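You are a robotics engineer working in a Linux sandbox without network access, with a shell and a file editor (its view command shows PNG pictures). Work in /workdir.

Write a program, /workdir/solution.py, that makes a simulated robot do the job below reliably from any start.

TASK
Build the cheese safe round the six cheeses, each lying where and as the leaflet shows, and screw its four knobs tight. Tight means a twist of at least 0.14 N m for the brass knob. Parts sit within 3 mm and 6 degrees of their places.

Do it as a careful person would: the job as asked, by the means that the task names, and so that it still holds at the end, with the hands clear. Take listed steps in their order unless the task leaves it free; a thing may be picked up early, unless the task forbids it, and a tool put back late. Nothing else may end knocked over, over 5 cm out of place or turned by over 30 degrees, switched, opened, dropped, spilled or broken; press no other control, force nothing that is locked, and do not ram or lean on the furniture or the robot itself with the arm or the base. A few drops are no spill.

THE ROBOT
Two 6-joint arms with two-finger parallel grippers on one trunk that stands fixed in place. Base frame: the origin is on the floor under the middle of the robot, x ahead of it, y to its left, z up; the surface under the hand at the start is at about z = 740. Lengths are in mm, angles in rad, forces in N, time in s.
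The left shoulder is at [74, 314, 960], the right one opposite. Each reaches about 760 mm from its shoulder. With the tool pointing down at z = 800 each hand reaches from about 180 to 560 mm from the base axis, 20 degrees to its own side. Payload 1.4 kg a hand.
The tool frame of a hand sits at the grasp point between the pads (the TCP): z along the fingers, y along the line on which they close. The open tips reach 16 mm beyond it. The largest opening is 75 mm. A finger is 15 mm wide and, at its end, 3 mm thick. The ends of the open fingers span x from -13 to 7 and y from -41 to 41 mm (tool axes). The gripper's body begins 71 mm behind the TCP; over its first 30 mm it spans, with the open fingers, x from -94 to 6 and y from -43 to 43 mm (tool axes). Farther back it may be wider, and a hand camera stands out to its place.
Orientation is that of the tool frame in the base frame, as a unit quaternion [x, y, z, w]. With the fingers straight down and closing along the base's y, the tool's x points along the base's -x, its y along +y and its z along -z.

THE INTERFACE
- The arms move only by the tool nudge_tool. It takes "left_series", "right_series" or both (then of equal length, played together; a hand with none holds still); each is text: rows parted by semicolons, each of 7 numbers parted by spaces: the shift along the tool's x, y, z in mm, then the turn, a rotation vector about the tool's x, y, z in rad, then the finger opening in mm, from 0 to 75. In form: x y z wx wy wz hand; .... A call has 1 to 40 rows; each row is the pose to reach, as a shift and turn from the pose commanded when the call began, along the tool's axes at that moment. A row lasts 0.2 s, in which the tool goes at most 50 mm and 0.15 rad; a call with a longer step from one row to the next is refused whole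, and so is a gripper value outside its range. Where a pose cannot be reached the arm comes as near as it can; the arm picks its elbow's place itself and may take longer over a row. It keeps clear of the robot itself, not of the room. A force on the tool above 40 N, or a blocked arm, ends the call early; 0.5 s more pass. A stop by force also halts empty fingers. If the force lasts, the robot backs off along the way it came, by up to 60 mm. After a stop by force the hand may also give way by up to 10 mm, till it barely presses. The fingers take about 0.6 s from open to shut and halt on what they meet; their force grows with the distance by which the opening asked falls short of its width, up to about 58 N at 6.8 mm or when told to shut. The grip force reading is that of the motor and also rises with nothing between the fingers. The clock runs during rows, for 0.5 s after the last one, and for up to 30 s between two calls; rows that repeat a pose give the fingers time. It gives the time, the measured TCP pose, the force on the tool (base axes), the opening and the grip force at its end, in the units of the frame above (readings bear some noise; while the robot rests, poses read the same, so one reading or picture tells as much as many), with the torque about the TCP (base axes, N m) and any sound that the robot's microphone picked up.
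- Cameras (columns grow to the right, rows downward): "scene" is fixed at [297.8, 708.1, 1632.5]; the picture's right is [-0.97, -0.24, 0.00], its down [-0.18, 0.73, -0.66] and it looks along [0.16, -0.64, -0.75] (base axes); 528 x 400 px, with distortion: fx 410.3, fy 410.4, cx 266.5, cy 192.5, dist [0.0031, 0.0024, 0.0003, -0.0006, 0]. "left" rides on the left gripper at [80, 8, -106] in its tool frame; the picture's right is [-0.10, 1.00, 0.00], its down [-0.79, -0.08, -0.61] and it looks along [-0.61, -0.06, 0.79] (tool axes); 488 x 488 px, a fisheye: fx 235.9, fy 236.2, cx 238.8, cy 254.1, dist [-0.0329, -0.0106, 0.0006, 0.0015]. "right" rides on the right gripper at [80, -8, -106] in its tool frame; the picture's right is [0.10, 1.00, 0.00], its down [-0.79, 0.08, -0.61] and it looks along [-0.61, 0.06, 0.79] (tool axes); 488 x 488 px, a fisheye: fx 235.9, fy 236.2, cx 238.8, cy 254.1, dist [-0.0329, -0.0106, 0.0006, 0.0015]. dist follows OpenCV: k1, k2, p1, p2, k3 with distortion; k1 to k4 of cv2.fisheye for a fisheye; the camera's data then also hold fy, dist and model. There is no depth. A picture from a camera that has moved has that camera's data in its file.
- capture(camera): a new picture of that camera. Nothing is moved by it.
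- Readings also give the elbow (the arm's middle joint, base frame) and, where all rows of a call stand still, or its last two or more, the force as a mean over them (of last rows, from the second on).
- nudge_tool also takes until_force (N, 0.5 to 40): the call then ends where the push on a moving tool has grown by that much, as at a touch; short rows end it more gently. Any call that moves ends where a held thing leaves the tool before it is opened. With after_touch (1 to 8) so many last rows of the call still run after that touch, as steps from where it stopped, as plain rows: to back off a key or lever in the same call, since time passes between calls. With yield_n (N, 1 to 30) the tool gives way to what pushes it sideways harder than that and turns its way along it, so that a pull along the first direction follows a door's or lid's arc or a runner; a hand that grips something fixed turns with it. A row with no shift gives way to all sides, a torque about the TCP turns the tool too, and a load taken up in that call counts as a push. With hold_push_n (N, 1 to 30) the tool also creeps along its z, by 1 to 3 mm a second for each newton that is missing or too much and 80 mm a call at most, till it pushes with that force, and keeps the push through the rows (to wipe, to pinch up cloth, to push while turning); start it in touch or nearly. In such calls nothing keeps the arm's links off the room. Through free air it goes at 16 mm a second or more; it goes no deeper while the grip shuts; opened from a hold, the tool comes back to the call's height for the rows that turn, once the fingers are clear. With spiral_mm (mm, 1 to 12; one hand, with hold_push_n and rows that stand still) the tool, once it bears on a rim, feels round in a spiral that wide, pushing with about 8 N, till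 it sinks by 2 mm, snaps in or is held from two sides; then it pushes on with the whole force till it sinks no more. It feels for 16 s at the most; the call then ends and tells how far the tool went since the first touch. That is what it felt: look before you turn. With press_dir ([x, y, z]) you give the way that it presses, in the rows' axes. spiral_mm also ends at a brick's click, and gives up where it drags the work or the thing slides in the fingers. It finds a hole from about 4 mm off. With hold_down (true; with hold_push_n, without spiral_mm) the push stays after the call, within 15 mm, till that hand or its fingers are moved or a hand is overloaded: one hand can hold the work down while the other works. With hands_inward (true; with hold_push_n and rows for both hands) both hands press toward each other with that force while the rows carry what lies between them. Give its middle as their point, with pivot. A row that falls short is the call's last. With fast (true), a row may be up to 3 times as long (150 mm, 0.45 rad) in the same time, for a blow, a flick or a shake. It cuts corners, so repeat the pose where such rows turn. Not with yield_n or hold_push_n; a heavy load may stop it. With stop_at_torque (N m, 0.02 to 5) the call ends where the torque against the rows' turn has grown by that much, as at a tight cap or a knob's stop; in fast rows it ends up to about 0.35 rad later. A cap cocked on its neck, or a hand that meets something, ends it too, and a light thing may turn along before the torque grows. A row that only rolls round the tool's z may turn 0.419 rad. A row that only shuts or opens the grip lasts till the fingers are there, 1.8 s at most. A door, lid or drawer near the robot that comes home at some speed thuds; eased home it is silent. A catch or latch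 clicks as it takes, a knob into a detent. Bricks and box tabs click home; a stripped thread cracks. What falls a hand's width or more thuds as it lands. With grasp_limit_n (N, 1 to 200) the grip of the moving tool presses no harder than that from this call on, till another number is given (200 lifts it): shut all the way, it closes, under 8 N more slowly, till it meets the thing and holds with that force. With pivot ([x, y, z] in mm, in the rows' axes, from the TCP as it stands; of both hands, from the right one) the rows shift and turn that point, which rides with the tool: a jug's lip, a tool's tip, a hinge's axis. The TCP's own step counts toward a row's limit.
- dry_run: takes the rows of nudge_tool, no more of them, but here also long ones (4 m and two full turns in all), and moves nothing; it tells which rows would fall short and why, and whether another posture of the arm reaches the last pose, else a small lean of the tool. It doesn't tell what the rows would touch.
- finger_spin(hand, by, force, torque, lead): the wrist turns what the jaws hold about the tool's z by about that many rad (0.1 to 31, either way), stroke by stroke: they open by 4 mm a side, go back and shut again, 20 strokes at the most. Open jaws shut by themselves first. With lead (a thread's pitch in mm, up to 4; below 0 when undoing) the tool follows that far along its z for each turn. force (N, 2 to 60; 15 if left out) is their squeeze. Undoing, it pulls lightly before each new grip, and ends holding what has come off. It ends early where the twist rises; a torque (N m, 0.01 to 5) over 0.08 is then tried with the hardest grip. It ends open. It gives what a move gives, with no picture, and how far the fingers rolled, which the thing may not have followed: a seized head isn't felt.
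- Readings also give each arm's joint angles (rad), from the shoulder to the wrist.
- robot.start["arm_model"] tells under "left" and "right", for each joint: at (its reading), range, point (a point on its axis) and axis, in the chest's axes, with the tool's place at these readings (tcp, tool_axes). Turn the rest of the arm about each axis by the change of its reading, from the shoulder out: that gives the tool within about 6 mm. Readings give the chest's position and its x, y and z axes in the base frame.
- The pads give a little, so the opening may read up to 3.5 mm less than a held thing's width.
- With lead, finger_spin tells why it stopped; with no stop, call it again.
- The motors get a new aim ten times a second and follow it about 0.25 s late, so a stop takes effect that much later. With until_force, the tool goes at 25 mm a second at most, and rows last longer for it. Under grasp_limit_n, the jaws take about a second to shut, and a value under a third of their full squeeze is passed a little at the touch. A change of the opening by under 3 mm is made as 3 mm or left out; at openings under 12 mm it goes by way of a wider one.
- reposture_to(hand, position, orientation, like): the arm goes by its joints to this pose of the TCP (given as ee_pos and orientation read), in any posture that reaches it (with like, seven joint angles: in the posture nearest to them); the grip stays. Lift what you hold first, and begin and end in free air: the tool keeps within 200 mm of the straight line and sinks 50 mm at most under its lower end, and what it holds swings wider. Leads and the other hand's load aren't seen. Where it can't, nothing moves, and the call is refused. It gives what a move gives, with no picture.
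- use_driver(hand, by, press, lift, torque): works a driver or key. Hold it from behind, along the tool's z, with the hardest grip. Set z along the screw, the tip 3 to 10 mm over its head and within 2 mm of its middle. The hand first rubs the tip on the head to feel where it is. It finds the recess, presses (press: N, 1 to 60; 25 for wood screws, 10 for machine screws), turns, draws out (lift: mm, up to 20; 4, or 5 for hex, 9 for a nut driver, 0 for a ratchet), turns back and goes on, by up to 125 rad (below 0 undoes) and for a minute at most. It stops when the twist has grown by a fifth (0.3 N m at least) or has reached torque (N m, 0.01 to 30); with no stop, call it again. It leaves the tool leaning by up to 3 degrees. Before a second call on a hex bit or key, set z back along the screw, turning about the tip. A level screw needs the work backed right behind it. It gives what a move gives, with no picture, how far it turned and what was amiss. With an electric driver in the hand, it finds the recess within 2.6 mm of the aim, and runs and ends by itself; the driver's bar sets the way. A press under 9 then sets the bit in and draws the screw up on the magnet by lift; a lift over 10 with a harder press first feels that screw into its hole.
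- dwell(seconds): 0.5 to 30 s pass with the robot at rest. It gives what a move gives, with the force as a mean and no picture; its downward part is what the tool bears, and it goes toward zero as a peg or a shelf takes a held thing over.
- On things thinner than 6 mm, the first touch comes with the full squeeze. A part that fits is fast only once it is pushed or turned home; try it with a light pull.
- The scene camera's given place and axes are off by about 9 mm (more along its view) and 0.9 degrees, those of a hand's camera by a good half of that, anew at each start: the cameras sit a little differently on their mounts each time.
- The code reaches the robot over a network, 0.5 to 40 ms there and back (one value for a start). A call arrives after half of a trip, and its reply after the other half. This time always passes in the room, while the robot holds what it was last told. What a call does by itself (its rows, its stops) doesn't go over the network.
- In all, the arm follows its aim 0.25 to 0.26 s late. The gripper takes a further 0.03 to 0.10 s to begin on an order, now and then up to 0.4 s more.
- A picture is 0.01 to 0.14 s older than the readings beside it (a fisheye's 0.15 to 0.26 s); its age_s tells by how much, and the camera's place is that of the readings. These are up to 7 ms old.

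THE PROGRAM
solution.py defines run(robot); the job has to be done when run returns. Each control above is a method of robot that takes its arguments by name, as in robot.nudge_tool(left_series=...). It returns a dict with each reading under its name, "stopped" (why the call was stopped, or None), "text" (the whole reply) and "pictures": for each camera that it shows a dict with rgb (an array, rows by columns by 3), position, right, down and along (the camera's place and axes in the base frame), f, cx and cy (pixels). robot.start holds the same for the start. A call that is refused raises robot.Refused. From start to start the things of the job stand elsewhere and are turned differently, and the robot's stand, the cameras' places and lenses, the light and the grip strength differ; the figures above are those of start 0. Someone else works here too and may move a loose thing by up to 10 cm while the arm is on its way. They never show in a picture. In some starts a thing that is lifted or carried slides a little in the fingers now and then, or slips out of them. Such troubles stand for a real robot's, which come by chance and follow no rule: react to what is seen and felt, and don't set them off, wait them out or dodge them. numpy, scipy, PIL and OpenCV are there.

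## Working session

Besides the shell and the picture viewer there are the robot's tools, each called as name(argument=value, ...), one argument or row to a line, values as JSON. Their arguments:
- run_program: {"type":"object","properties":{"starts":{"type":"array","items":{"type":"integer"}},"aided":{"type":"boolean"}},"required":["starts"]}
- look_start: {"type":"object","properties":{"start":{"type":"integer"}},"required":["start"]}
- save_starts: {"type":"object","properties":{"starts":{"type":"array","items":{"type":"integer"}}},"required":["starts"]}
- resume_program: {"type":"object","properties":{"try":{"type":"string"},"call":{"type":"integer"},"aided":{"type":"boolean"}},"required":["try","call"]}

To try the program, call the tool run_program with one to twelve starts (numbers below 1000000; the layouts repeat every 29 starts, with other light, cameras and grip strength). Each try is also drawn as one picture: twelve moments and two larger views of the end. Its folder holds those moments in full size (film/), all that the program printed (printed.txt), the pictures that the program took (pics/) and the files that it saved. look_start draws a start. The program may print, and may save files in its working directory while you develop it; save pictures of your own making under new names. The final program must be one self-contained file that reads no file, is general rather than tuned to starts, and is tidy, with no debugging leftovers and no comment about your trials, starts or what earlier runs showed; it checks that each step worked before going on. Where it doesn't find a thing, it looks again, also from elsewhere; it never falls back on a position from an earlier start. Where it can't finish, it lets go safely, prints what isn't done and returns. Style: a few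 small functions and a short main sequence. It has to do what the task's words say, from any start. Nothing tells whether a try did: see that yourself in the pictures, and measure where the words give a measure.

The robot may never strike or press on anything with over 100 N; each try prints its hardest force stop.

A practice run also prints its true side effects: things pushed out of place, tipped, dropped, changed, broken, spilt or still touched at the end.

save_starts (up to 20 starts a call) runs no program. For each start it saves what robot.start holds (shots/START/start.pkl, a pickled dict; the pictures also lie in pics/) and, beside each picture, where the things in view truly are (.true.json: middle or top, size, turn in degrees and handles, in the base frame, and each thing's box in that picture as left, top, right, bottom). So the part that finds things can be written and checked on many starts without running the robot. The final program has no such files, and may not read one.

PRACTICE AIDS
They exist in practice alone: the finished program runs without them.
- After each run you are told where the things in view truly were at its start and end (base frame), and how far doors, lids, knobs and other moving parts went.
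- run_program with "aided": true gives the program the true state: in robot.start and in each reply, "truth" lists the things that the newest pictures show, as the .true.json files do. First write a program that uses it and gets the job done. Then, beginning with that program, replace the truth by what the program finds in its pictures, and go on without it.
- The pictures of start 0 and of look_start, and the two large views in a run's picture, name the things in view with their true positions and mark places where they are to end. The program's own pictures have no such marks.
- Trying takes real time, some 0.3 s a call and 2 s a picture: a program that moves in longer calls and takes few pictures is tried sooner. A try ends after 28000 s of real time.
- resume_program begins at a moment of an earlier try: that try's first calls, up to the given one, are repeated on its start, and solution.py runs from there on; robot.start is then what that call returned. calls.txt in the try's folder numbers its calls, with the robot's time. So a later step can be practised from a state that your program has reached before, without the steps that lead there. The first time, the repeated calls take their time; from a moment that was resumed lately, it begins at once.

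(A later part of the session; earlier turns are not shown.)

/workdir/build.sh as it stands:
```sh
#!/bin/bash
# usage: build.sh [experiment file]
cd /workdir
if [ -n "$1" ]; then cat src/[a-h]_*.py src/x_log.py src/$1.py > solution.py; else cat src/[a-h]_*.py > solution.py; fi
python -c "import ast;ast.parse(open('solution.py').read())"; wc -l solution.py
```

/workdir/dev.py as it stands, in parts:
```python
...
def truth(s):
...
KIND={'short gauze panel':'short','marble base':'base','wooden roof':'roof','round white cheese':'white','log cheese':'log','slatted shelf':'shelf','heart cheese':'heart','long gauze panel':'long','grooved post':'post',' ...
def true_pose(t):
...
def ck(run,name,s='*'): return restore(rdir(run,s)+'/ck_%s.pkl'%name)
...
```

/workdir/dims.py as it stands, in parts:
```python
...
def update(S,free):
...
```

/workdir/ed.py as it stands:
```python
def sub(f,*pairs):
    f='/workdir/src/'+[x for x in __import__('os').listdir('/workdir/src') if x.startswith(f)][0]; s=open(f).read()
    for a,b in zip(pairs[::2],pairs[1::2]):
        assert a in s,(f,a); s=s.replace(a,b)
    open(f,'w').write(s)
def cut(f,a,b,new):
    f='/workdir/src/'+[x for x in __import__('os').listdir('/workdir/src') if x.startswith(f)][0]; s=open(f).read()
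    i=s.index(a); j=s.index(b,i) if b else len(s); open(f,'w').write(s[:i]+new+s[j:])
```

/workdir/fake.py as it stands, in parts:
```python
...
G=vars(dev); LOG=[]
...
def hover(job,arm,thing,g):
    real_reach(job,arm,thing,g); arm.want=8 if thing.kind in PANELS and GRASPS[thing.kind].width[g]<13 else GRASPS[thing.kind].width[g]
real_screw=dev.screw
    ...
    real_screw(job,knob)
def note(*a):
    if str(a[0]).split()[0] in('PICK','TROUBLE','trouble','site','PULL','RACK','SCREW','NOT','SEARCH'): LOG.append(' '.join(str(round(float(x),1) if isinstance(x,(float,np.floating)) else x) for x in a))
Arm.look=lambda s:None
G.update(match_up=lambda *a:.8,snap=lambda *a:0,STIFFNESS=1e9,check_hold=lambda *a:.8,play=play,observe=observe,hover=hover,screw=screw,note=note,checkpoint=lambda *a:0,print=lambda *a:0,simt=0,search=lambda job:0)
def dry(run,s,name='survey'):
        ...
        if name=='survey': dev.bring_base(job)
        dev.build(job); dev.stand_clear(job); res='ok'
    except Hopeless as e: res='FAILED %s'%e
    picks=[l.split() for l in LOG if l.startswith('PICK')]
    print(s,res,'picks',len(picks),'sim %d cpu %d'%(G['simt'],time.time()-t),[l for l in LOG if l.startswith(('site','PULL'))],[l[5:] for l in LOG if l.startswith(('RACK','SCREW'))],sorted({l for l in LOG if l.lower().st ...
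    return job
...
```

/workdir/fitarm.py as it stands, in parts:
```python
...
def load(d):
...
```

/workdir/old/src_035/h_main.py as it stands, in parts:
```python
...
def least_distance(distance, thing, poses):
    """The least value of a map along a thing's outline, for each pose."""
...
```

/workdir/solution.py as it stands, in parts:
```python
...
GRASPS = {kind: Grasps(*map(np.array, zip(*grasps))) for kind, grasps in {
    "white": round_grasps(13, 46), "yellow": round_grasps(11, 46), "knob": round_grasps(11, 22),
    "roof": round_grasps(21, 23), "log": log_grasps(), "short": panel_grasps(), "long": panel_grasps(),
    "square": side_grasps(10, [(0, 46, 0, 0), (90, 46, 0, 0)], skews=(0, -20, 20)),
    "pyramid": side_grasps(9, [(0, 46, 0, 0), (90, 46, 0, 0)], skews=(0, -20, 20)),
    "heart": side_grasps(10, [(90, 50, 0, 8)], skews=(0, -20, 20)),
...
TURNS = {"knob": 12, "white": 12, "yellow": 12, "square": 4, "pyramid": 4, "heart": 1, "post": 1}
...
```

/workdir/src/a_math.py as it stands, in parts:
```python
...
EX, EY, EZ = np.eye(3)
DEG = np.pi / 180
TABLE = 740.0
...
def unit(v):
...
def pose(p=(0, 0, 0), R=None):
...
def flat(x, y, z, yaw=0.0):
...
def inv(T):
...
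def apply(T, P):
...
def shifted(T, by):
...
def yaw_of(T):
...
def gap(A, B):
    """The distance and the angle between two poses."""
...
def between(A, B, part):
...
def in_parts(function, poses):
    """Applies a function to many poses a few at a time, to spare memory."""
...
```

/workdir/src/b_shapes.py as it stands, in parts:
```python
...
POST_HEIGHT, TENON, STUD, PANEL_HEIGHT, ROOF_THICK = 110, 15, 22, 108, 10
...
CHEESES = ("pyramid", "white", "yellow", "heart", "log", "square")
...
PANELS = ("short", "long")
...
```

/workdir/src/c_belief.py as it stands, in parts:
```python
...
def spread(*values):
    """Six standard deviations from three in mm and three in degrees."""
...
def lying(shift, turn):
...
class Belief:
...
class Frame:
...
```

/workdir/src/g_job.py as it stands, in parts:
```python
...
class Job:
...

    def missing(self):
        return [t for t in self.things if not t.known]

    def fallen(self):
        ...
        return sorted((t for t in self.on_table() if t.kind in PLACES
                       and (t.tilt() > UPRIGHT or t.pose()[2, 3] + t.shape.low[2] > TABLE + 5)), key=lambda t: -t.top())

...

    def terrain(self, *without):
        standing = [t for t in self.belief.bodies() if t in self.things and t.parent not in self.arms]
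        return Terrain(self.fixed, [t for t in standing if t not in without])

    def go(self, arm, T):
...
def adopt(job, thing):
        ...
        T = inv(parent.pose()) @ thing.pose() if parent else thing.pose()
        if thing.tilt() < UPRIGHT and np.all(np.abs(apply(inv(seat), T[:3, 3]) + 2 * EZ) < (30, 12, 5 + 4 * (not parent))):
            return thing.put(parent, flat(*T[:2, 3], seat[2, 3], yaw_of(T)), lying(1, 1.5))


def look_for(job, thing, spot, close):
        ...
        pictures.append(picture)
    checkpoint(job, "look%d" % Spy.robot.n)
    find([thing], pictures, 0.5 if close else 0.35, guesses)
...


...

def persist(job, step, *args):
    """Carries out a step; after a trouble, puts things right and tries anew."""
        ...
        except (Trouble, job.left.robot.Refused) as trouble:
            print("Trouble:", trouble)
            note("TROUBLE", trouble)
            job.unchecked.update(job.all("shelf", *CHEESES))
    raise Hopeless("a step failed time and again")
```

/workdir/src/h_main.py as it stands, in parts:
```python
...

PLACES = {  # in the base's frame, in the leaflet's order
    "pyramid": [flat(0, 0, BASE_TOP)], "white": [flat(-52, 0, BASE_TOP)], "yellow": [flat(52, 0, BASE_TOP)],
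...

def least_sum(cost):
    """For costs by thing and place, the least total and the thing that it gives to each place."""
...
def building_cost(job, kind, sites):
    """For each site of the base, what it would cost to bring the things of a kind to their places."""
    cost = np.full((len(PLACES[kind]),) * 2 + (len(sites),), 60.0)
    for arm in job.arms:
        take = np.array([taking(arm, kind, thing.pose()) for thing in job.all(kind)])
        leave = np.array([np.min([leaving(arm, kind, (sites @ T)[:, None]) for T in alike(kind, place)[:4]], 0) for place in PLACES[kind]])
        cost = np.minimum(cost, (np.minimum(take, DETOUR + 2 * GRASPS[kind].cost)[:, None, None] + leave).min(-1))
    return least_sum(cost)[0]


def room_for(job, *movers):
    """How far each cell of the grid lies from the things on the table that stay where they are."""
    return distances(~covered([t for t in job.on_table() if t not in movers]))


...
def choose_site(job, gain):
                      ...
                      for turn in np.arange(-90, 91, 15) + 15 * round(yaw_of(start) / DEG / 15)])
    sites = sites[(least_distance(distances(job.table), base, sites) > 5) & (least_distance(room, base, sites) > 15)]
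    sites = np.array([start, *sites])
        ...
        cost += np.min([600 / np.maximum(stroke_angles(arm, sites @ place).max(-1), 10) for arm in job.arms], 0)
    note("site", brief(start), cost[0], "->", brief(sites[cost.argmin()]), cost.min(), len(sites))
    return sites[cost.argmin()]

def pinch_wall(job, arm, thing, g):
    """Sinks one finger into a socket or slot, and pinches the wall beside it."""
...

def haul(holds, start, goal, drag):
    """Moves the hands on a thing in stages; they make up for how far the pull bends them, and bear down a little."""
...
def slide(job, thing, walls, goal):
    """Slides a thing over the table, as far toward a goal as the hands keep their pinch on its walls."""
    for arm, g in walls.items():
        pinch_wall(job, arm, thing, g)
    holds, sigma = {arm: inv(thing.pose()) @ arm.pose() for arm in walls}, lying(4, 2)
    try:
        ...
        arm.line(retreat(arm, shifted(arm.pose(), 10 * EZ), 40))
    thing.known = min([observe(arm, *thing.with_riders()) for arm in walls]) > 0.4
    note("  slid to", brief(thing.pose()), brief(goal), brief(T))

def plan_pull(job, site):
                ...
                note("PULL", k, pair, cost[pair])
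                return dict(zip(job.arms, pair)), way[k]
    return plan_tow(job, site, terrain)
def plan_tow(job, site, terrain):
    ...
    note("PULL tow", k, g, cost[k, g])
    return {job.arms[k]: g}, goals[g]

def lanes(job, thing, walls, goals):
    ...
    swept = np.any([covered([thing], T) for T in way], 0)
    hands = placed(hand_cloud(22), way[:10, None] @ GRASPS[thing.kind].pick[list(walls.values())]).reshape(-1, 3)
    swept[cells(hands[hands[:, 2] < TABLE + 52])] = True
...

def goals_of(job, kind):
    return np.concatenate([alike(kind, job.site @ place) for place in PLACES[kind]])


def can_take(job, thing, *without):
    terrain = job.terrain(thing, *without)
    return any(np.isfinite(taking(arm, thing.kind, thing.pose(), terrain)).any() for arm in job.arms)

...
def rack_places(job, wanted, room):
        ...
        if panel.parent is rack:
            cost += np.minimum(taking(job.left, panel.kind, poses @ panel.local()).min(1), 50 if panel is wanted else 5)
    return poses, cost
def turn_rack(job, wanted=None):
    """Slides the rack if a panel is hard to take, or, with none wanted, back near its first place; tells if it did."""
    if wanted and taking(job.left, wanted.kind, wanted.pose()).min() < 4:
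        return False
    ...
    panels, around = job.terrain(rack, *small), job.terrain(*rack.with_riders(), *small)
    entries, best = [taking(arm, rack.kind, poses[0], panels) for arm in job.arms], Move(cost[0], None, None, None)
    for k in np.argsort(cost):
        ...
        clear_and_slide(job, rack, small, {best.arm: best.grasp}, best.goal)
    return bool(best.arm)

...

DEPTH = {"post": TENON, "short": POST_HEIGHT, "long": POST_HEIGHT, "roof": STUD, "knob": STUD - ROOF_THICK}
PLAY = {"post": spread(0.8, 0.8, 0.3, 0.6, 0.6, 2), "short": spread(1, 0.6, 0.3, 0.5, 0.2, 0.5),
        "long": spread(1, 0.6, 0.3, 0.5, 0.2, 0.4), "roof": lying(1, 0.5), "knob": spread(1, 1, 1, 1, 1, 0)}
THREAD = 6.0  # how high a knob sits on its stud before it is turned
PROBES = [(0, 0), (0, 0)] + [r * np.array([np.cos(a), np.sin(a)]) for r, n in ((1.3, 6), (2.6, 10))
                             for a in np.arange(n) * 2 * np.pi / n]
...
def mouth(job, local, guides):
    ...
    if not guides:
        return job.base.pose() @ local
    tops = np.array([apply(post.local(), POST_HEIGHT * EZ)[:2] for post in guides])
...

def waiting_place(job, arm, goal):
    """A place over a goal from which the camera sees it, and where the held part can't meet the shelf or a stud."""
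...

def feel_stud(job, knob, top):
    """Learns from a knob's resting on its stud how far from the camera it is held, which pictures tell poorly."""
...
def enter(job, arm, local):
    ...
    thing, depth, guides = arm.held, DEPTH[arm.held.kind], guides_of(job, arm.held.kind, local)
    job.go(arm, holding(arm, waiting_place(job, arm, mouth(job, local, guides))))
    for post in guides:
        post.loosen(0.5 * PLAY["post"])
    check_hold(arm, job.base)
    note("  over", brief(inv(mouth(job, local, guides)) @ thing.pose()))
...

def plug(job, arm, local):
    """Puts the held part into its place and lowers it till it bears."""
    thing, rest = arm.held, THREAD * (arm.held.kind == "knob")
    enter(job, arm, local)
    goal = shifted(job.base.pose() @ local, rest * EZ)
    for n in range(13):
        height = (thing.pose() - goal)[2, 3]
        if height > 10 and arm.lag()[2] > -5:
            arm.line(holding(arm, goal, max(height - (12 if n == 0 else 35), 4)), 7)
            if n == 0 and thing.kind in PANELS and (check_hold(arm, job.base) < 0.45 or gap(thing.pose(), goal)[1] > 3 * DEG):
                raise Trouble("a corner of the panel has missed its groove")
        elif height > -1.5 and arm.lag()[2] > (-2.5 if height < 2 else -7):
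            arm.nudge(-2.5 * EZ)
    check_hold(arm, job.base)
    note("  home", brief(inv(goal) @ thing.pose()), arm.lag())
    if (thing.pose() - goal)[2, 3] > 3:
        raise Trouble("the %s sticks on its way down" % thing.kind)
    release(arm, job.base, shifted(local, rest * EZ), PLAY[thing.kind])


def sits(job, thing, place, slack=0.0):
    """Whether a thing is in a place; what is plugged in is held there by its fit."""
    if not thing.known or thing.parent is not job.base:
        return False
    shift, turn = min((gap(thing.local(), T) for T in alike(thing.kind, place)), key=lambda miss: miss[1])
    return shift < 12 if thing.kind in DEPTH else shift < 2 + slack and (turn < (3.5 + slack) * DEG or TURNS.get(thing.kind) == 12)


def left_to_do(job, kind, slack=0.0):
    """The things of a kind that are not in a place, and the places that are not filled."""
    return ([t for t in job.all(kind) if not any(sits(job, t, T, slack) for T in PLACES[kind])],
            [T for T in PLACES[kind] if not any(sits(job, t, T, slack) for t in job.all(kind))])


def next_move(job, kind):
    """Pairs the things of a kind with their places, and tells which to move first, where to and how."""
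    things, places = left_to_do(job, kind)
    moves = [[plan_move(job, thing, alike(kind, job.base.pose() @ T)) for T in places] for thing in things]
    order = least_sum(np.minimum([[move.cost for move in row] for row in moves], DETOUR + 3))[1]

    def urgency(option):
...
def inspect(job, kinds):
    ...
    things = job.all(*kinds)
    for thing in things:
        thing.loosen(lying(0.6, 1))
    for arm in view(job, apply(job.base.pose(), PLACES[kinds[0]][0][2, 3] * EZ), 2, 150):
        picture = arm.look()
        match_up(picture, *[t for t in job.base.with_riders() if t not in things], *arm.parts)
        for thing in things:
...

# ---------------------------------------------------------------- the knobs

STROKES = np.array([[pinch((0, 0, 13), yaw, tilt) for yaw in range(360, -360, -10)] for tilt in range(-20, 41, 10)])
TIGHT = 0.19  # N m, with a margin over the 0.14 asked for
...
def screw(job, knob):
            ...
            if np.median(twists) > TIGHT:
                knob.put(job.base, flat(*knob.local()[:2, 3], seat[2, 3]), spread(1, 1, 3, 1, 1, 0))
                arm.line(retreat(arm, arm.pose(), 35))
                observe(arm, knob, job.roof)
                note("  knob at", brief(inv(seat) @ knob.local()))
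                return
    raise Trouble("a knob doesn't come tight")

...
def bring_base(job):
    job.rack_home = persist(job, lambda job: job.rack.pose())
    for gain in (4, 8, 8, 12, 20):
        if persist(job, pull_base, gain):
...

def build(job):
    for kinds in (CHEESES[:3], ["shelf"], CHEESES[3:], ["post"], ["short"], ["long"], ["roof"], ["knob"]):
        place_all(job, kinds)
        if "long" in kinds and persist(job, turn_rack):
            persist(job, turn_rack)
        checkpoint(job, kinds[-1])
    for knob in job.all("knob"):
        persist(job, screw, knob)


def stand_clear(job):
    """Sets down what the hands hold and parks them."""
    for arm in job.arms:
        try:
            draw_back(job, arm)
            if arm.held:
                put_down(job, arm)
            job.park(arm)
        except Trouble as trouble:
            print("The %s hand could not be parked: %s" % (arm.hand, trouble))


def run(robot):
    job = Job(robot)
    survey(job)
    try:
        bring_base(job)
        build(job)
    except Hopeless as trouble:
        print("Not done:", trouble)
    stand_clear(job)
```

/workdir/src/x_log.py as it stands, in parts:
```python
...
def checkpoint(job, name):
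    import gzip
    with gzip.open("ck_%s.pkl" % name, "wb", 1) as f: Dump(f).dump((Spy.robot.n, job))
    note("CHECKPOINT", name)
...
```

```bash
cd /workdir && export OMP_NUM_THREADS=1 && python - <<'EOF'
from ed import *
sub('d_', '''    for thing in things:
        thing.known = False
    overhead, offers''', '''    for thing in things:
        thing.known = False
    if not things or not pictures:
        return
    overhead, offers''')
sub('g_', '''    def terrain(self, *without):
        standing = [t for t in self.belief.bodies() if t in self.things and t.parent not in self.arms]
        return Terrain(self.fixed, [t for t in standing if t not in without])
''', '''    def terrain(self, *without):
        return Terrain(self.fixed, [t for t in self.standing() if t not in without])
''', '''    def missing(self):''', '''    def standing(self):
        return [t for t in self.belief.bodies() if t.parent not in self.arms]

    def missing(self):''', '''        if thing.tilt() < UPRIGHT and np.all(np.abs(apply(inv(seat), T[:3, 3]) + 2 * EZ) < (30, 12, 5 + 4 * (not parent))):
''', '''        x, y, z = apply(inv(seat), T[:3, 3])
        if thing.tilt() < UPRIGHT and abs(x) < (30 if thing.kind in PANELS else 10) and abs(y) < 10 and -10 < z < 4:
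''', 'TABLE + 5)), key', 'TABLE + 3)), key')
cut('h_', 'PLACES = {', 'def least_sum', '')
sub('h_', '''    cost = np.full((len(PLACES[kind]),) * 2 + (len(sites),), 60.0)
    for arm in job.arms:
        take = np.array([taking(arm, kind, thing.pose()) for thing in job.all(kind)])
        leave = np.array([np.min([leaving(arm, kind, (sites @ T)[:, None]) for T in alike(kind, place)[:4]], 0) for place in PLACES[kind]])
        cost = np.minimum(cost, (np.minimum(take, DETOUR + 2 * GRASPS[kind].cost)[:, None, None] + leave).min(-1))
    return least_sum(cost)[0]
''', '''    grasps, cost = GRASPS[kind], 60.0
    for arm in job.arms:
        take = np.array([grasps.taking(arm, thing.pose()) for thing in job.all(kind)])
        leave = np.array([grasps.leaving(arm, sites[:, None] @ alike(kind, place)[:, None, None]).min(0)
                          for place in PLACES[kind]])
        cost = np.minimum(cost, (np.minimum(take, DETOUR + 2 * grasps.cost)[:, None, None] + leave).min(-1))
    return least_sum(cost)[0]


def site_cost(job, sites, short=8.0):
    """How hard the safe would be to build at each site, also if the base stopped a little short of it."""
    farther = shifted(sites, short * EX)
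    cost = sum(np.maximum(building_cost(job, kind, sites), building_cost(job, kind, farther)) for kind in PANELS)
    for place in PLACES["knob"]:
        cost += np.min([600 / np.maximum(stroke_angles(arm, sites @ place).max(-1), 10) for arm in job.arms], 0)
    return cost + building_cost(job, "post", sites)
''')
cut('h_', '    sites = sites[(least_distance(distances(job.table)', '    note("site"', '''    spare = np.minimum(distances(job.table) - 5, room - 15)
    sites = np.array([start, *sites[in_parts(lambda part: least_distance(spare, base, part), sites) > 0]])
    cost = in_parts(lambda part: site_cost(job, part) + 100 * in_the_way(room, base, part), sites)
    cost += [gain + np.dot(gap(start, site), (0.01, 3)) for site in sites]
    cost[:1] = site_cost(job, sites[:1], 0)
    cost += 60 / np.maximum(least_distance(room, base, sites), 1)
''')
cut('h_', 'def pinch_wall', 'def haul', '''def pinch_wall(job, arm, thing, wall):
    """Sinks one finger into a socket or slot, and pinches the wall beside it."""
    hover(job, arm, thing, wall)
    arm.line(shifted(thing.pose() @ wall.pick, 15 * EZ))
    observe(arm, *thing.with_riders())
    arm.settle(shifted(thing.pose() @ wall.pick, 12 * EZ), 0.5, 4)
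    arm.nudge(-14.5 * EZ, step=3)
    note("  in socket", *arm.miss(thing.pose() @ wall.pick), arm.lag())
    if arm.miss(thing.pose() @ wall.pick)[0][2] < -4:
        arm.blocked.append(arm.pose())
        raise Trouble("a finger missed its hole in the " + thing.kind)
    for force in (6, 18, 60 if thing is job.base else 25):
        arm.grip(force)
    note("  grip", arm.width, arm.lag())
    if not -4 < arm.width - wall.width < 7:
        arm.blocked.append(arm.pose())
        raise Trouble("the fingers missed the wall of the " + thing.kind)


''')
sub('h_', '''    for arm, g in walls.items():
        pinch_wall(job, arm, thing, g)''', '''    for arm, wall in walls.items():
        pinch_wall(job, arm, thing, wall)''', '''    for arm, g in walls.items():
        arm.open(GRASPS[thing.kind].width[g] + 6)
''', '''    for arm, wall in walls.items():
        arm.open(max(wall.width, arm.width) + 6)
''', '''    thing.known = min([observe(arm, *thing.with_riders()) for arm in walls]) > 0.4
''', '''    if min([observe(arm, *thing.with_riders()) for arm in walls]) < 0.4:
        thing.lose()
''', 'return dict(zip(job.arms, pair)), way[k]', 'return dict(zip(job.arms, map(grasps.only, pair))), way[k]',
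'return {job.arms[k]: g}, goals[g]', 'return {job.arms[k]: grasps.only(g)}, goals[g]',
'way[:10, None] @ GRASPS[thing.kind].pick[list(walls.values())])', 'way[:10, None] @ [wall.pick for wall in walls.values()])',
'''def goals_of(job, kind):
    return np.concatenate([alike(kind, job.site @ place) for place in PLACES[kind]])


''', '', '''    terrain = job.terrain(thing, *without)
    return any(np.isfinite(taking(arm, thing.kind, thing.pose(), terrain)).any() for arm in job.arms)''',
'''    terrain, grasps = job.terrain(thing, *without), grasps_for(thing)
    return any(np.isfinite(grasps.taking(arm, thing.pose(), terrain)).any() for arm in job.arms)''',
'''            cost += np.minimum(taking(job.left, panel.kind, poses @ panel.local()).min(1), 50 if panel is wanted else 5)''',
'''            take = GRASPS[panel.kind].taking(job.left, poses @ panel.local())
            cost += np.minimum(take.min(1), 50 if panel is wanted else 5)''',
'if wanted and taking(job.left, wanted.kind, wanted.pose())', 'if wanted and GRASPS[wanted.kind].taking(job.left, wanted.pose())')
cut('h_', '    entries, best = [taking', '    return bool(best.arm)', '''    walls, best = GRASPS[rack.kind], Move(cost[0], None, None, None)
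    entries = [walls.taking(arm, poses[0], panels) for arm in job.arms]
    for k, (arm, entry) in itertools.product(np.argsort(cost), zip(job.arms, entries)):
        usable = np.flatnonzero(cost[k] + 0.3 * entry < best.cost)
        if len(usable):
            way = np.array([[between(poses[0], poses[k], t)] for t in (0.25, 0.5, 0.75, 1)])
            total = cost[k] + 0.3 * (entry[usable] + walls.only(usable).leaving(arm, way, around, 15).max(0))
            if total.min() < best.cost:
                best = Move(total.min(), arm, walls.only(usable[total.argmin()]), poses[k])
    note("RACK", cost[0], best.cost, *([brief(inv(job.rack_home) @ best.goal)[[0, 1, 5]].round(), best.arm.hand[0], round(best.grasp.pick[0, 3]), round(np.arcsin(best.grasp.pick[2, 1]) / DEG)] if best.arm else []))
    if best.arm:
        clear_and_slide(job, rack, small, {best.arm: best.grasp}, best.goal)
''')
sub('h_', '"knob": STUD - ROOF_THICK}', '"knob": STUD - ROOF_THICK - THREAD}', '''THREAD = 6.0  # how high a knob sits on its stud before it is turned
''', '''LAYER = dict(zip(PLACES, (0, 0, 0, 1, 2, 2, 2, 3, 3, 3, 3, 3)))
''')
cut('h_', 'def waiting_place', 'def feel_stud', '''def waiting_place(arm, goal):
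    """A place over a goal from which the camera sees it, and where the held part can't meet the shelf or a stud."""
    kind, behind = arm.held.kind, unit(holding(arm, goal)[:3, 0] * (1, 1, 0))
    asides = {"post": [(-15, -15, 0), (-20, -3, 0), (-3, -20, 0)] @ goal[:3, :3].T, "knob": [0 * EZ],
              "roof": [80 * behind, 40 * behind, 0 * EZ]}.get(kind, [18 * goal[:3, 1], -18 * goal[:3, 1]])
    places = np.array([shifted(goal, aside + (DEPTH[kind] + 16) * EZ) for aside in asides])
    return places[np.minimum(arm.reach(places @ inv(arm.held.local())), 0.06 if kind == "roof" else 0.3).argmax()]


''')
sub('h_', 'waiting_place(job, arm, mouth', 'waiting_place(arm, mouth', 'check_hold(arm, job.base)', 'check_hold(job, arm, job.base, local)')
cut('h_', 'def plug', '# ---------------------------------------------------------------- the knobs', '''def plug(job, arm, local):
    """Puts the held part into its place and lowers it till it bears."""
    enter(job, arm, local)
    thing, goal = arm.held, job.base.pose() @ local
    for n in range(13):
        height = (thing.pose() - goal)[2, 3]
        if height > 10 and arm.lag()[2] > -5:
            arm.line(holding(arm, goal, max(height - (12 if n == 0 else 35), 4)), 7)
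            if n == 0 and thing.kind in PANELS:
                if check_hold(job, arm, job.base, local) < 0.45 or gap(thing.pose(), goal)[1] > 3 * DEG:
                    raise Trouble("a corner of the panel has missed its groove")
        elif height > -1.5 and arm.lag()[2] > (-2.5 if height < 2 else -7):
            arm.nudge(-2.5 * EZ)
    check_hold(job, arm, job.base, local)
    note("  home", brief(inv(goal) @ thing.pose()), arm.lag())
    if (thing.pose() - goal)[2, 3] > 3:
        raise Trouble("the %s sticks on its way down" % thing.kind)
    release(arm, job.base, local, PLAY[thing.kind])


def misfit(thing, place):
    """How far a thing on the base lies from a place, in mm; a turn of 5 degrees counts as 3 mm."""
    shift, turn = min((gap(thing.local(), T) for T in alike(thing.kind, place)), key=lambda miss: miss[1])
    return max(shift, 0.6 * turn / DEG * (TURNS.get(thing.kind) != 12))


def left_to_do(job, kind):
    """The things of a kind that are not in a place, and the places that are not filled."""
    def sits(thing, place):
        return thing.parent is job.base and thing not in job.askew and misfit(thing, place) < 12
    return ([t for t in job.all(kind) if not any(sits(t, T) for T in PLACES[kind])],
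            [T for T in PLACES[kind] if not any(sits(t, T) for t in job.all(kind))])


def next_move(job, kind):
    """Pairs the things of a kind with their places, and tells which to move first, where to and how."""
    things, places = left_to_do(job, kind)
    moves = [[plan_move(job, thing, alike(kind, job.base.pose() @ T)) for T in places] for thing in things]
    order = least_sum(np.minimum([[move.cost for move in row] for row in moves], DETOUR + 3))[1]

    def urgency(option):
        thing, place, move = option
        near, far = (np.linalg.norm(T[:2, 3] - (60, 300)) for T in (thing.pose(), job.base.pose() @ place))
        return (near if kind in PANELS else 1000 * (move.cost > DETOUR + 3) - far) - 2000 * (thing.parent is None)
    return min(((things[i], places[j], moves[i][j]) for j, i in enumerate(order)), key=urgency)


def install(job, kind):
    """Brings one more thing of a kind to its place; by way of the table, if no grasp suits both ends."""
    thing, place, move = next_move(job, kind)
    if thing.parent is job.rack and turn_rack(job, thing):
        recover(job)
        move = move._replace(arm=None)
    if move.arm is None:
        make_room(job, thing)
        move = plan_move(job, thing, alike(kind, job.base.pose() @ place))
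    for detours in range(2):
        if move.cost > (DETOUR + 3 if thing.parent is not job.base and not detours else 40):
            set_aside(job, thing, alike(kind, job.base.pose() @ place))
            move = plan_move(job, thing, alike(kind, job.base.pose() @ place))
    arm = pick(job, move, thing)
    local = min(alike(kind, place), key=lambda T: gap(job.base.pose() @ T, move.goal)[1])
    job.unchecked.add(thing)
    for attempt in range(2):
        try:
            return plug(job, arm, local) if kind in DEPTH else lay(job, arm, job.base, local)
        except Trouble as trouble:
            note("trouble", trouble)
            draw_back(job, arm)
            if attempt or job.missing():
                raise
            report(job, trouble)


def inspect(job, things):
    """Measures from two sides where these loose things lie on the base, and notes those that lie askew."""
    for thing in things:
        thing.loosen(lying(0.8, 1.5))
    rest, matches = [t for t in job.base.with_riders() if t not in things], []
    for picture in view(job, apply(job.base.pose(), things[-1].local()[2, 3] * EZ), 2, 150):
        match_up(picture, *rest, *picture.arm.parts)
        matches.append([match_up(picture, thing, enough=0.45) for thing in things])
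        snap(picture, job.base.with_riders())
    job.checks.update(things)
    shelf = min(alike("shelf", job.shelf.local() @ inv(PLACES["shelf"][0])), key=lambda T: abs(yaw_of(T)))
    for thing, match in zip(things, np.max(matches, 0)):
        place = PLACES[thing.kind][0]
        miss = max(misfit(thing, place), misfit(thing, shelf @ place) * (LAYER[thing.kind] == 2))
        note("  inspected", thing.kind, brief(thing.local())[[0, 1, 5]], miss, match)
        if match < 0.3:
            thing.lose()
        elif miss > min(2.2 + 0.2 * job.checks[thing], 2.8):
            job.askew.add(thing)
        else:
            job.unchecked.discard(thing)


def advance(job):
    """Takes the next step of the leaflet, once the earlier ones are checked; tells whether all parts are in place."""
    kind = next((kind for kind in PLACES if left_to_do(job, kind)[0]), None)
    loose = [t for t in job.all("shelf", *CHEESES) if t.parent is job.base and job.roof.parent is not job.base]
    open_to_view = [t for t in loose if LAYER[t.kind] or job.shelf not in loose]
    unchecked = [t for t in open_to_view if t in job.unchecked and LAYER[t.kind] < LAYER[kind]]
    on_top = [t for t in loose if LAYER[t.kind] > LAYER[kind]]
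    if unchecked:
        inspect(job, unchecked)
    elif on_top:
        set_aside(job, on_top[-1], goals_of(job, on_top[-1].kind))
    elif kind:
        checkpoint(job, "%s%d" % (kind, Spy.robot.n))
        install(job, kind)
    return kind is None


''')
sub('g_', '''            print("Trouble:", trouble)
            note("TROUBLE", trouble)
            job.unchecked.update(job.all("shelf", *CHEESES))
''', '''            note("TROUBLE", trouble)
            report(job, trouble)
''', '''def persist(''', '''def report(job, trouble):
    """Tells of a trouble, after which all that lies loose on the base has to be checked again."""
    print("Trouble:", trouble)
    job.unchecked.update(job.all("shelf", *CHEESES))


def persist(''')
sub('h_', 'pinch((0, 0, 13), yaw, tilt) for yaw in range(360, -360, -10)] for tilt', 'pinch((0, 0, 13 - THREAD), yaw, tilt) for yaw in range(360, -360, -10)]\n                    for tilt',
'seat[2, 3]), spread(1, 1, 3, 1, 1, 0))', 'seat[2, 3] - THREAD), spread(1, 1, 3, 1, 1, 0))', '''                note("  knob at", brief(inv(seat) @ knob.local()))
                return
''', '''                note("  knob at", brief(inv(seat) @ knob.local()))
                return job.tight.add(knob)
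''')
cut('h_', 'def build(job)', None, '''def build(job):
    for _ in range(60):
        if persist(job, advance):
            return
    raise Hopeless("some part won't sit in its place")


def finish(job):
    """Screws the knobs tight, and puts the panels' rack back if it had to be moved far."""
    checkpoint(job, "built")
    for knob in job.all("knob"):
        persist(job, screw, knob)
    if persist(job, turn_rack):
        persist(job, turn_rack)


def stand_clear(job):
    """Sets down what the hands hold and parks them."""
    for arm in job.arms * 3:
        try:
            draw_back(job, arm)
            if arm.held:
                put_down(job, arm)
            job.park(arm)
        except (Trouble, arm.robot.Refused) as trouble:
            report(job, trouble)


def run(robot):
    job = Job(robot)
    try:
        survey(job)
        bring_base(job)
        build(job)
        finish(job)
    except (Hopeless, Trouble) as trouble:
        parts = [t.kind for kind in PLACES for t in left_to_do(job, kind)[0]]
        print("Not done: %s. Parts not in place: %s. Knobs not tight: %d." % (trouble, parts, 4 - len(job.tight)))
    if job.table is not None:
        stand_clear(job)
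''')
EOF
cat > src/x2.py <<'EOF'
def experiment(robot, job):
    stage = json.load(open("/workdir/tmp/conf.json")).get("load", "ck_none.pkl").split("ck_")[-1][:-4]
    if job is None:
        job = Job(robot); survey(job); checkpoint(job, "survey")
    for arm in job.arms:
        arm.robot = robot; arm.reply = robot.start if stage != "none" else arm.reply
    try:
        if stage in ("none", "survey", "cleared"):
            bring_base(job); checkpoint(job, "based")
        build(job)
        finish(job)
        note("ALL DONE")
    except Hopeless as trouble:
        note("NOT DONE", trouble); checkpoint(job, "failed")
    stand_clear(job)
    for t in job.things:
        if t.parent is job.base: note("final", t.kind, brief(t.local()))
EOF
python - <<'EOF'
from ed import *
cut('x_log','    for arm in job.arms:\n        if not hasattr(arm, "trim")','    return job','''    for arm in job.arms:
        arm.__dict__.setdefault("blocked", []); arm.__dict__.setdefault("held_width", arm.width)
        if not hasattr(arm, "trim"):
            b = job.belief; arm.trim = b.add((1.5, 1.5, 1.5)); i = np.arange(len(b.mean)); f = arm.foot.index.start
            i[f:f + 3], i[arm.trim] = i[arm.trim].copy(), i[f:f + 3].copy(); b.mean, b.cov = b.mean[i], b.cov[np.ix_(i, i)]
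    for t in job.things: t.__dict__.setdefault("trail", []); t.__dict__.setdefault("losses", 0)
    if not hasattr(job, "slots"):
        job.rack = job.things[4]; job.site = job.base.pose(); job.rack_home = job.rack.pose()
        job.slots = {t: [(t.parent, t.local())] for t in job.things if t.parent in job.things[3:5]}
        job.unchecked, job.checks, job.askew, job.tight = set(), Counter(), set(), set()
''')
EOF
grep -n "turn_rack" src/h_main.py; ./build.sh
```

```text
167:                    turn_rack(job, other)
213:def turn_rack(job, wanted=None):
355:    if thing.parent is job.rack and turn_rack(job, thing):
517:    if persist(job, turn_rack):
518:        persist(job, turn_rack)
2374 solution.py
```

```bash
cd /workdir && export OMP_NUM_THREADS=1 && python - <<'EOF'
from ed import *
sub('h_', '''    shelf = min(alike("shelf", job.shelf.local() @ inv(PLACES["shelf"][0])), key=lambda T: abs(yaw_of(T)))
    for thing, match in zip(things, np.max(matches, 0)):
        place = PLACES[thing.kind][0]
        miss = max(misfit(thing, place), misfit(thing, shelf @ place) * (LAYER[thing.kind] == 2))
''', '''    for thing, match in zip(things, np.max(matches, 0)):
        place = PLACES[thing.kind][0]
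        miss = max(misfit(thing, place), misfit(thing, on_support(job, thing.kind, place)))
''', '''def left_to_do(''', '''def on_support(job, kind, place):
    """A place on the base; one on the shelf is shifted and turned as far as the shelf is."""
    errors = alike("shelf", job.shelf.local() @ inv(PLACES["shelf"][0]))
    return min(errors, key=lambda T: abs(yaw_of(T))) @ place if LAYER[kind] == 2 else place


def left_to_do(''', '''    job.unchecked.add(thing)
''', '''    local = between(local, on_support(job, kind, local), 0.5)
    job.unchecked.add(thing)
''')
s=open('fake.py').read()
s=s.replace("arm.want=8 if thing.kind in PANELS and GRASPS[thing.kind].width[g]<13 else GRASPS[thing.kind].width[g]","arm.want=g.width")
s=s.replace("Arm.look=lambda s:None","class P:\n    def __init__(s,a): s.arm=a\nArm.look=lambda s:P(s)").replace("match_up=lambda *a:.8","glance=lambda *a:0,match_up=lambda *a,**k:.8").replace("search=lambda job:0","search=search")
s=s.replace("def note(*a):","def search(job,t):\n    T=t.trail[-1]; t.put(None,flat(*T[:2,3],TABLE-t.shape.low[2],yaw_of(T)) if T[2,2]>.7 else T,lying(1,1))\ndef note(*a):")
s=s.replace("dev.build(job);","dev.build(job); dev.finish(job);").replace("'sim %d cpu %d'%(G['simt'],time.time()-t)","'sim %d cpu %d MB %d'%(G['simt'],time.time()-t,__import__('resource').getrusage(0).ru_maxrss//1024)")
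open('fake.py','w').write(s)
open('sv2.py','w').write('''from sv import *
import resource
for st in map(int,sys.argv[2].split(',')):
    t0=time.time(); job=Job(Tape(int(sys.argv[1]),st)); survey(job); E=[]
    for t in truth(st):
        k=KIND[t['name']]; c=[u for u in job.all(k) if u.known]
        if c: E.append(min(((u.pose()-true_pose(t))[:2,3] for u in c),key=np.linalg.norm))
    E=np.array(E); print(st,'mean',E.mean(0),'max dev',np.abs(E-E.mean(0)).max(0),'%d s'%(time.time()-t0),resource.getrusage(0).ru_maxrss//1024,'MB')
''')
EOF
(python sv2.py 42 0,3,6 > tmp/a.txt 2>&1 &) ; python fake.py 42 0,10 2>&1 | cut -c1-700; sleep 20; cat tmp/a.txt
```

```text
Traceback (most recent call last):
  File "/workdir/src/h_main.py", line 513, in build
    if persist(job, advance):
       ~~~~~~~^^^^^^^^^^^^^^
  File "/workdir/src/g_job.py", line 509, in persist
    return step(job, *args)
  File "/workdir/src/h_main.py", line 420, in advance
    checkpoint(job, "%s%d" % (kind, Spy.robot.n))
                                    ^^^^^^^^^^^
AttributeError: 'NoneType' object has no attribute 'n'
```

```bash
cd /workdir && export OMP_NUM_THREADS=1 && python - <<'EOF'
from ed import *
sub('h_','checkpoint(job, "%s%d" % (kind, Spy.robot.n))','checkpoint(job, kind + "#")')
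sub('g_','checkpoint(job, "look%d" % Spy.robot.n)','checkpoint(job, "look#")')
sub('x_log','    import gzip\n    with gzip','    import gzip; name = name.replace("#", str(Spy.robot.n))\n    with gzip')
EOF
python fake.py 42 0,10 2>&1 | cut -c1-700;  cat tmp/a.txt
```

```text
0 ok picks 28 sim 1631 cpu 133 MB 195 ['site [681.2  15.2 740.   -0.    0.1  -4. ] 433.6 -> [428. -58. 740.   0.   0. -90.] 73.6 681', 'PULL tow 1 4 45.8', 'site [645.7 -12.4 740.    0.    0.   -4. ] 368.2 -> [428. -22. 740.   0.   0. -90.] 76.7 681', 'PULL 1 (np.int64(97), np.int64(4)) 3.2', 'site [602.1 -14.3 740.    0.    0.  -21.2] 306.4 -> [428. -22. 740.   0.   0. -90.] 75.3 652', 'PULL tow 1 12 27.1', 'site [558.1 -23.7 740.    0.    0.  -21.2] 208.9 -> [428. -22. 740.   0.   0. -90.] 78.9 652', 'PULL 5 (np.int64(4), np.int64(46)) 3.6', 'site [428. -22. 740.  -0.  -0. -90.] 61.5 -> [428. -22. 740.  -0.  -0. -90.] 61.5 664'] ['20.5 19.3 [29. 50. 60.] l -89 6', ' right 220 0.0', ' left 
10 FAILED some part won't sit in its place picks 111 sim 2553 cpu 249 MB 197 ['site [672.4 -27.8 740.1  -0.   -0.   82.4] 378.3 -> [400. -22. 740.   0.   0.  75.] 47.9 650', 'PULL 5 (np.int64(92), np.int64(100)) 5.3', 'site [400. -22. 740.   0.   0.  75.] 40.6 -> [400. -22. 740.   0.   0.  75.] 40.6 650'] ['56.5 11.3 [16.  0. 20.] r 89 -18'] ['TROUBLE the long is out of reach', 'TROUBLE the white is out of reach']
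MISSING []
0 mean [-8.02  0.38] max dev [2.34 1.82] 43 s 302 MB
MISSING []
3 mean [-5.29  0.65] max dev [3.67 3.07] 42 s 311 MB
MISSING []
6 mean [-3.96  0.65] max dev [2.09 2.32] 42 s 324 MB
```

```bash
cd /workdir && export OMP_NUM_THREADS=1 && grep -E "site|PULL" runs/042_start0/notes.txt | cut -c1-170; cat > tmp/t.py <<'EOF'
import sys; sys.path.insert(0,'/workdir')
from fake import *
def build(job):
    for _ in range(16): dev.persist(job,dev.advance)
    raise Hopeless('x')
dev.build=build
dry(42,10); print('\n'.join(l[:170] for l in LOG[:45]))
EOF
python tmp/t.py | cut -c1-200
```

```text
[  27    50] site [681.2  15.2 740.   -0.    0.1  -4. ] 433.56 -> [428. -58. 740.   0.   0. -90.] 73.9 681
[  27    50] PULL tow 1 4 45.8
[ 130   244] site [655.6  -0.2 740.   -0.    0.1  -3.3] 382.57 -> [428. -22. 740.   0.   0. -90.] 80.78 688
[ 130   244] PULL 1 (np.int64(98), np.int64(4)) 3.56
[ 167   326] site [620.9   5.4 740.1   0.    0.2 -18.1] 316.59 -> [428. -58. 740.   0.   0. -90.] 80.29 664
[ 167   326] PULL tow 1 12 32.75
[ 189   392] site [593.9  -2.2 740.1  -0.1   0.1 -18.7] 251.8 -> [428. -40. 740.   0.   0. -90.] 83.64 664
[ 189   392] PULL 1 (np.int64(96), np.int64(12)) 7.71
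[ 226   479] site [571.4   1.  740.1  -0.    0.1 -29.2] 216.24 -> [428. -40. 740.   0.   0. -90.] 90.9 658
[ 226   479] PULL 5 (np.int64(4), np.int64(46)) 2.56
10 FAILED x picks 23 sim 799 cpu 70 MB 195 ['site [672.4 -27.8 740.1  -0.   -0.   82.4] 378.3 -> [400. -22. 740.   0.   0.  75.] 47.9 650', 'PULL 5 (np.int64(92), np.int64(100)) 5.3', 'site [400. -22.
site [672.4 -27.8 740.1  -0.   -0.   82.4] 378.3 -> [400. -22. 740.   0.   0.  75.] 47.9 650
PULL 5 (np.int64(92), np.int64(100)) 5.3
PICK heart 4.6 right tilt 10.0 w 50.0 [347.5 -41.1] 0.0 -> [ 363. -466.  740.    0.    0.   60.] 0.3 10.0
PICK square 4.6 left tilt 20.0 w 46.0 [ 367.5 -121.8] 0.0 -> [447. 500. 740.   0.   0.  90.] 0.3 20.0
PICK knob 4.3 right tilt 20.0 w 22.0 [377.9  84.8] 0.0 -> [ 426.  -550.   740.1   -0.    -0.   -90. ] 0.3 20.0
PICK knob 4.5 right tilt 20.0 w 22.0 [415.3  30.2] 0.0 -> [ 342.  -550.   740.1   -0.    -0.  -120. ] 0.3 20.0
PICK yellow 5.2 left tilt 40.0 w 46.0 [ 473.3 -151.4] 0.0 -> [552. 437. 740.   0.   0.  60.] 0.3 40.0
PICK log 5.2 right tilt 20.0 w 32 [495.3 -77. ] 0.0 -> [ 384. -634.  740.    0.    0.   90.] 0.3 20.0
PICK pyramid 5.1 left tilt 19.9 w 46.0 [509.1  46.8] 0.1 -> [363. 458. 740.   0.   0.  90.] 0.3 20.0
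site [400. -22. 740.   0.   0.  75.] 40.6 -> [400. -22. 740.   0.   0.  75.] 40.6 650
PICK pyramid 1.2 left tilt 20.0 w 46.0 [363. 458.] 0.0 -> [400. -22. 764.   0.   0. -15.] 0.3 20.0
RACK 56.5 11.3 [16.  0. 20.] r 89 -18
PICK long 8.5 left tilt 49.9 w 8 [620.2 243.2] 0.3 -> [363. 479. 740.   0.   0.  90.] 0.3 50.0
TROUBLE the white is out of reach
PICK long 7.1 left tilt 30.1 w 8 [584.3 230.4] 0.5 -> [342. 248. 740.  -0.  -0. -90.] 0.3 30.0
PICK white 9.5 left tilt 45.0 w 46.0 [705.  171.7] 0.0 -> [594.  17. 740.   0.   0. -60.] 0.3 45.0
PICK white 2.4 right tilt 40.0 w 46.0 [594.  17.] 0.0 -> [386.5 -72.2 764.    0.    0.  -15. ] 0.3 40.0
PICK yellow 1.6 left tilt 20.0 w 46.0 [552. 437.] 0.0 -> [ 413.5   28.2  764.    -0.    -0.  -105. ] 0.3 20.0
PICK shelf 1.4 right tilt 20.0 w 49.0 [ 365.5 -296.8] 0.0 -> [ 400.  -22.  764.   -0.   -0. -105.] 0.3 20.0
PICK heart 1.2 right tilt 20.0 w 50.0 [ 363. -466.] 0.0 -> [386.5 -72.2 820.    0.    0.   75. ] 0.3 20.0
PICK log 3.4 right tilt 20.0 w 32 [ 384. -634.] 0.0 -> [400. -22. 820.   0.   0.  75.] 0.3 20.0
PICK square 2.3 left tilt -0.0 w 46.0 [447. 500.] 0.0 -> [413.5  28.2 820.    0.    0.  165. ] 0.3 -0.0
PICK post 2.9 left tilt 40.3 w 26.0 [424.7 336.7] 0.3 -> [ 446.6 -138.   764.     0.     0.    75. ] 0.3 40.0
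PICK post 1.5 left tilt 20.1 w 26.0 [404.3 238.6] 0.3 -> [498.3  55.2 764.    0.    0.  165. ] 0.3 20.0
PICK post 1.3 left tilt 20.2 w 26.0 [414.4 287.2] 0.2 -> [301.7 -99.2 764.    0.    0.  -15. ] 0.3 20.0
PICK post 1.3 left tilt 19.9 w 26.0 [434.9 385.7] 0.3 -> [ 353.4   94.   764.    -0.    -0.  -105. ] 0.3 20.0
PICK short 1.7 left tilt 19.8 w 8 [512.5 205.6] 0.4 -> [425.9  74.6 764.    0.    0.  -15. ] 0.3 20.0
PICK short 2.2 left tilt 40.0 w 8 [548.3 218. ] 0.2 -> [ 374.1 -118.6  764.     0.     0.   -15. ] 0.3 40.0
```

```bash
cd /workdir && export OMP_NUM_THREADS=1 && python - <<'EOF'
from ed import *
sub('h_','for gain in (4, 8, 8, 12, 20):','for gain in (4, 8, 8, 8, 12, 12, 20, 20):')
EOF
cat > tmp/t.py <<'EOF'
import sys; sys.path.insert(0,'/workdir')
from fake import *
def build(job):
    for _ in range(24): dev.persist(job,dev.advance)
    raise Hopeless('x')
dev.build=build
job=dry(42,10); print('\n'.join(l[:170] for l in LOG[28:55]))
for t in job.all('short','long'): print(t.kind,t.parent and t.parent.kind,brief(t.local()))
EOF
python tmp/t.py | cut -c1-200
```

```text
10 FAILED x picks 39 sim 1121 cpu 109 MB 195 ['site [672.4 -27.8 740.1  -0.   -0.   82.4] 378.3 -> [400. -22. 740.   0.   0.  75.] 47.9 650', 'PULL 5 (np.int64(92), np.int64(100)) 5.3', 'site [400. -2
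PICK long 7.2 left tilt 10.0 w 8 [342. 248.] 0.0 -> [342. 248. 740.  -0.  -0. -90.] 0.3 10.0
PICK long 7.2 left tilt 10.0 w 8 [342. 248.] 0.0 -> [342. 248. 740.  -0.  -0. -90.] 0.3 10.0
TROUBLE the long is out of reach
PICK long 7.2 left tilt 10.0 w 8 [342. 248.] 0.0 -> [342. 248. 740.  -0.  -0. -90.] 0.3 10.0
PICK long 7.2 left tilt 10.0 w 8 [342. 248.] 0.0 -> [342. 248. 740.  -0.  -0. -90.] 0.3 10.0
TROUBLE the long is out of reach
PICK long 7.2 left tilt 10.0 w 8 [342. 248.] 0.0 -> [342. 248. 740.  -0.  -0. -90.] 0.3 10.0
PICK long 7.2 left tilt 10.0 w 8 [342. 248.] 0.0 -> [342. 248. 740.  -0.  -0. -90.] 0.3 10.0
TROUBLE the long is out of reach
PICK long 7.2 left tilt 10.0 w 8 [342. 248.] 0.0 -> [342. 248. 740.  -0.  -0. -90.] 0.3 10.0
PICK long 7.2 left tilt 10.0 w 8 [342. 248.] 0.0 -> [342. 248. 740.  -0.  -0. -90.] 0.3 10.0
TROUBLE the long is out of reach
PICK long 7.2 left tilt 10.0 w 8 [342. 248.] 0.0 -> [342. 248. 740.  -0.  -0. -90.] 0.3 10.0
PICK long 7.2 left tilt 10.0 w 8 [342. 248.] 0.0 -> [342. 248. 740.  -0.  -0. -90.] 0.3 10.0
TROUBLE the long is out of reach
PICK long 7.2 left tilt 10.0 w 8 [342. 248.] 0.0 -> [342. 248. 740.  -0.  -0. -90.] 0.3 10.0
PICK long 7.2 left tilt 10.0 w 8 [342. 248.] 0.0 -> [342. 248. 740.  -0.  -0. -90.] 0.3 10.0
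TROUBLE the long is out of reach
PICK long 7.2 left tilt 10.0 w 8 [342. 248.] 0.0 -> [342. 248. 740.  -0.  -0. -90.] 0.3 10.0
PICK long 7.2 left tilt 10.0 w 8 [342. 248.] 0.0 -> [342. 248. 740.  -0.  -0. -90.] 0.3 10.0
TROUBLE the long is out of reach
PICK long 7.2 left tilt 10.0 w 8 [342. 248.] 0.0 -> [342. 248. 740.  -0.  -0. -90.] 0.3 10.0
PICK long 7.2 left tilt 10.0 w 8 [342. 248.] 0.0 -> [342. 248. 740.  -0.  -0. -90.] 0.3 10.0
TROUBLE the long is out of reach
short base [100.   0.  24.  -0.  -0. -90.]
long None [342. 248. 740.   0.   0. -90.]
short base [-100.    0.   24.   -0.   -0.  -90.]
long None [363. 479. 740.   0.   0.  90.]
```

```bash
cd /workdir && export OMP_NUM_THREADS=1 && cat > tmp/t.py <<'EOF'
import sys; sys.path.insert(0,'/workdir')
from dev import *
job=ck(42,'survey',10); site=flat(400,-22,740,75*DEG); g=GRASPS['long']
for place in PLACES['long']:
    for arm in job.arms:
        for T in alike('long',site@place):
            c=g.leaving(arm,T); print(brief(T)[:2],arm.hand,np.isfinite(c).sum(),(c+g.cost).min())
print(building_cost(job,'long',site[None]), site_cost(job,site[None]))
job.base.put(None,site,lying(1,1))
for k in PLACES:
    if k not in('long','roof','knob'):
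        for t,T in zip(job.all(k),PLACES[k]): t.put(job.base,T,lying(1,1))
for t,T in zip(job.all('long'),(flat(342,248,740,-np.pi/2),flat(363,479,740,np.pi/2))): t.put(None,T,lying(1,1))
for t in job.all('long'):
  ter=job.terrain(t)
  for arm in job.arms:
    print('take',arm.hand,np.isfinite(g.taking(arm,t.pose(),ter)).sum(),np.isfinite(g.taking(arm,t.pose())).sum())
    for place in PLACES['long']:
        print([(g.leaving(arm,T,ter)+g.taking(arm,t.pose(),ter)).min() for T in alike('long',site@place)])
EOF
python tmp/t.py | cut -c1-200; grep site runs/042_start10/notes.txt | cut -c1-160
```

```text
[472.4 -41.4] left 9 3.2501162027654438
[472.4 -41.4] left 9 3.2501162027654438
[472.4 -41.4] right 39 0.828031287637746
[472.4 -41.4] right 39 0.828031287637746
[327.6  -2.6] left 63 0.5723396099948593
[327.6  -2.6] left 63 0.5723396099948593
[327.6  -2.6] right 54 0.409324199555921
[327.6  -2.6] right 54 0.409324199555921
[19.52] [39.62]
take left 108 120
[np.float64(inf), np.float64(inf)]
[np.float64(2.2279409547349704), np.float64(1.6174377419206327)]
take right 0 24
[np.float64(inf), np.float64(inf)]
[np.float64(inf), np.float64(inf)]
take left 89 107
[np.float64(inf), np.float64(inf)]
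[np.float64(5.3068287744528), np.float64(1.5721790121254942)]
take right 0 0
[np.float64(inf), np.float64(inf)]
[np.float64(inf), np.float64(inf)]
[  27    51] site [672.4 -27.8 740.1  -0.   -0.   82.4] 378.34 -> [400. -22. 740.   0.   0.  75.] 47.86 650
[ 210   392] site [407.5 -18.3 740.1  -0.1   0.1  74.9] 41.61 -> [407.5 -18.3 740.1  -0.1   0.1  74.9] 41.61 650
```

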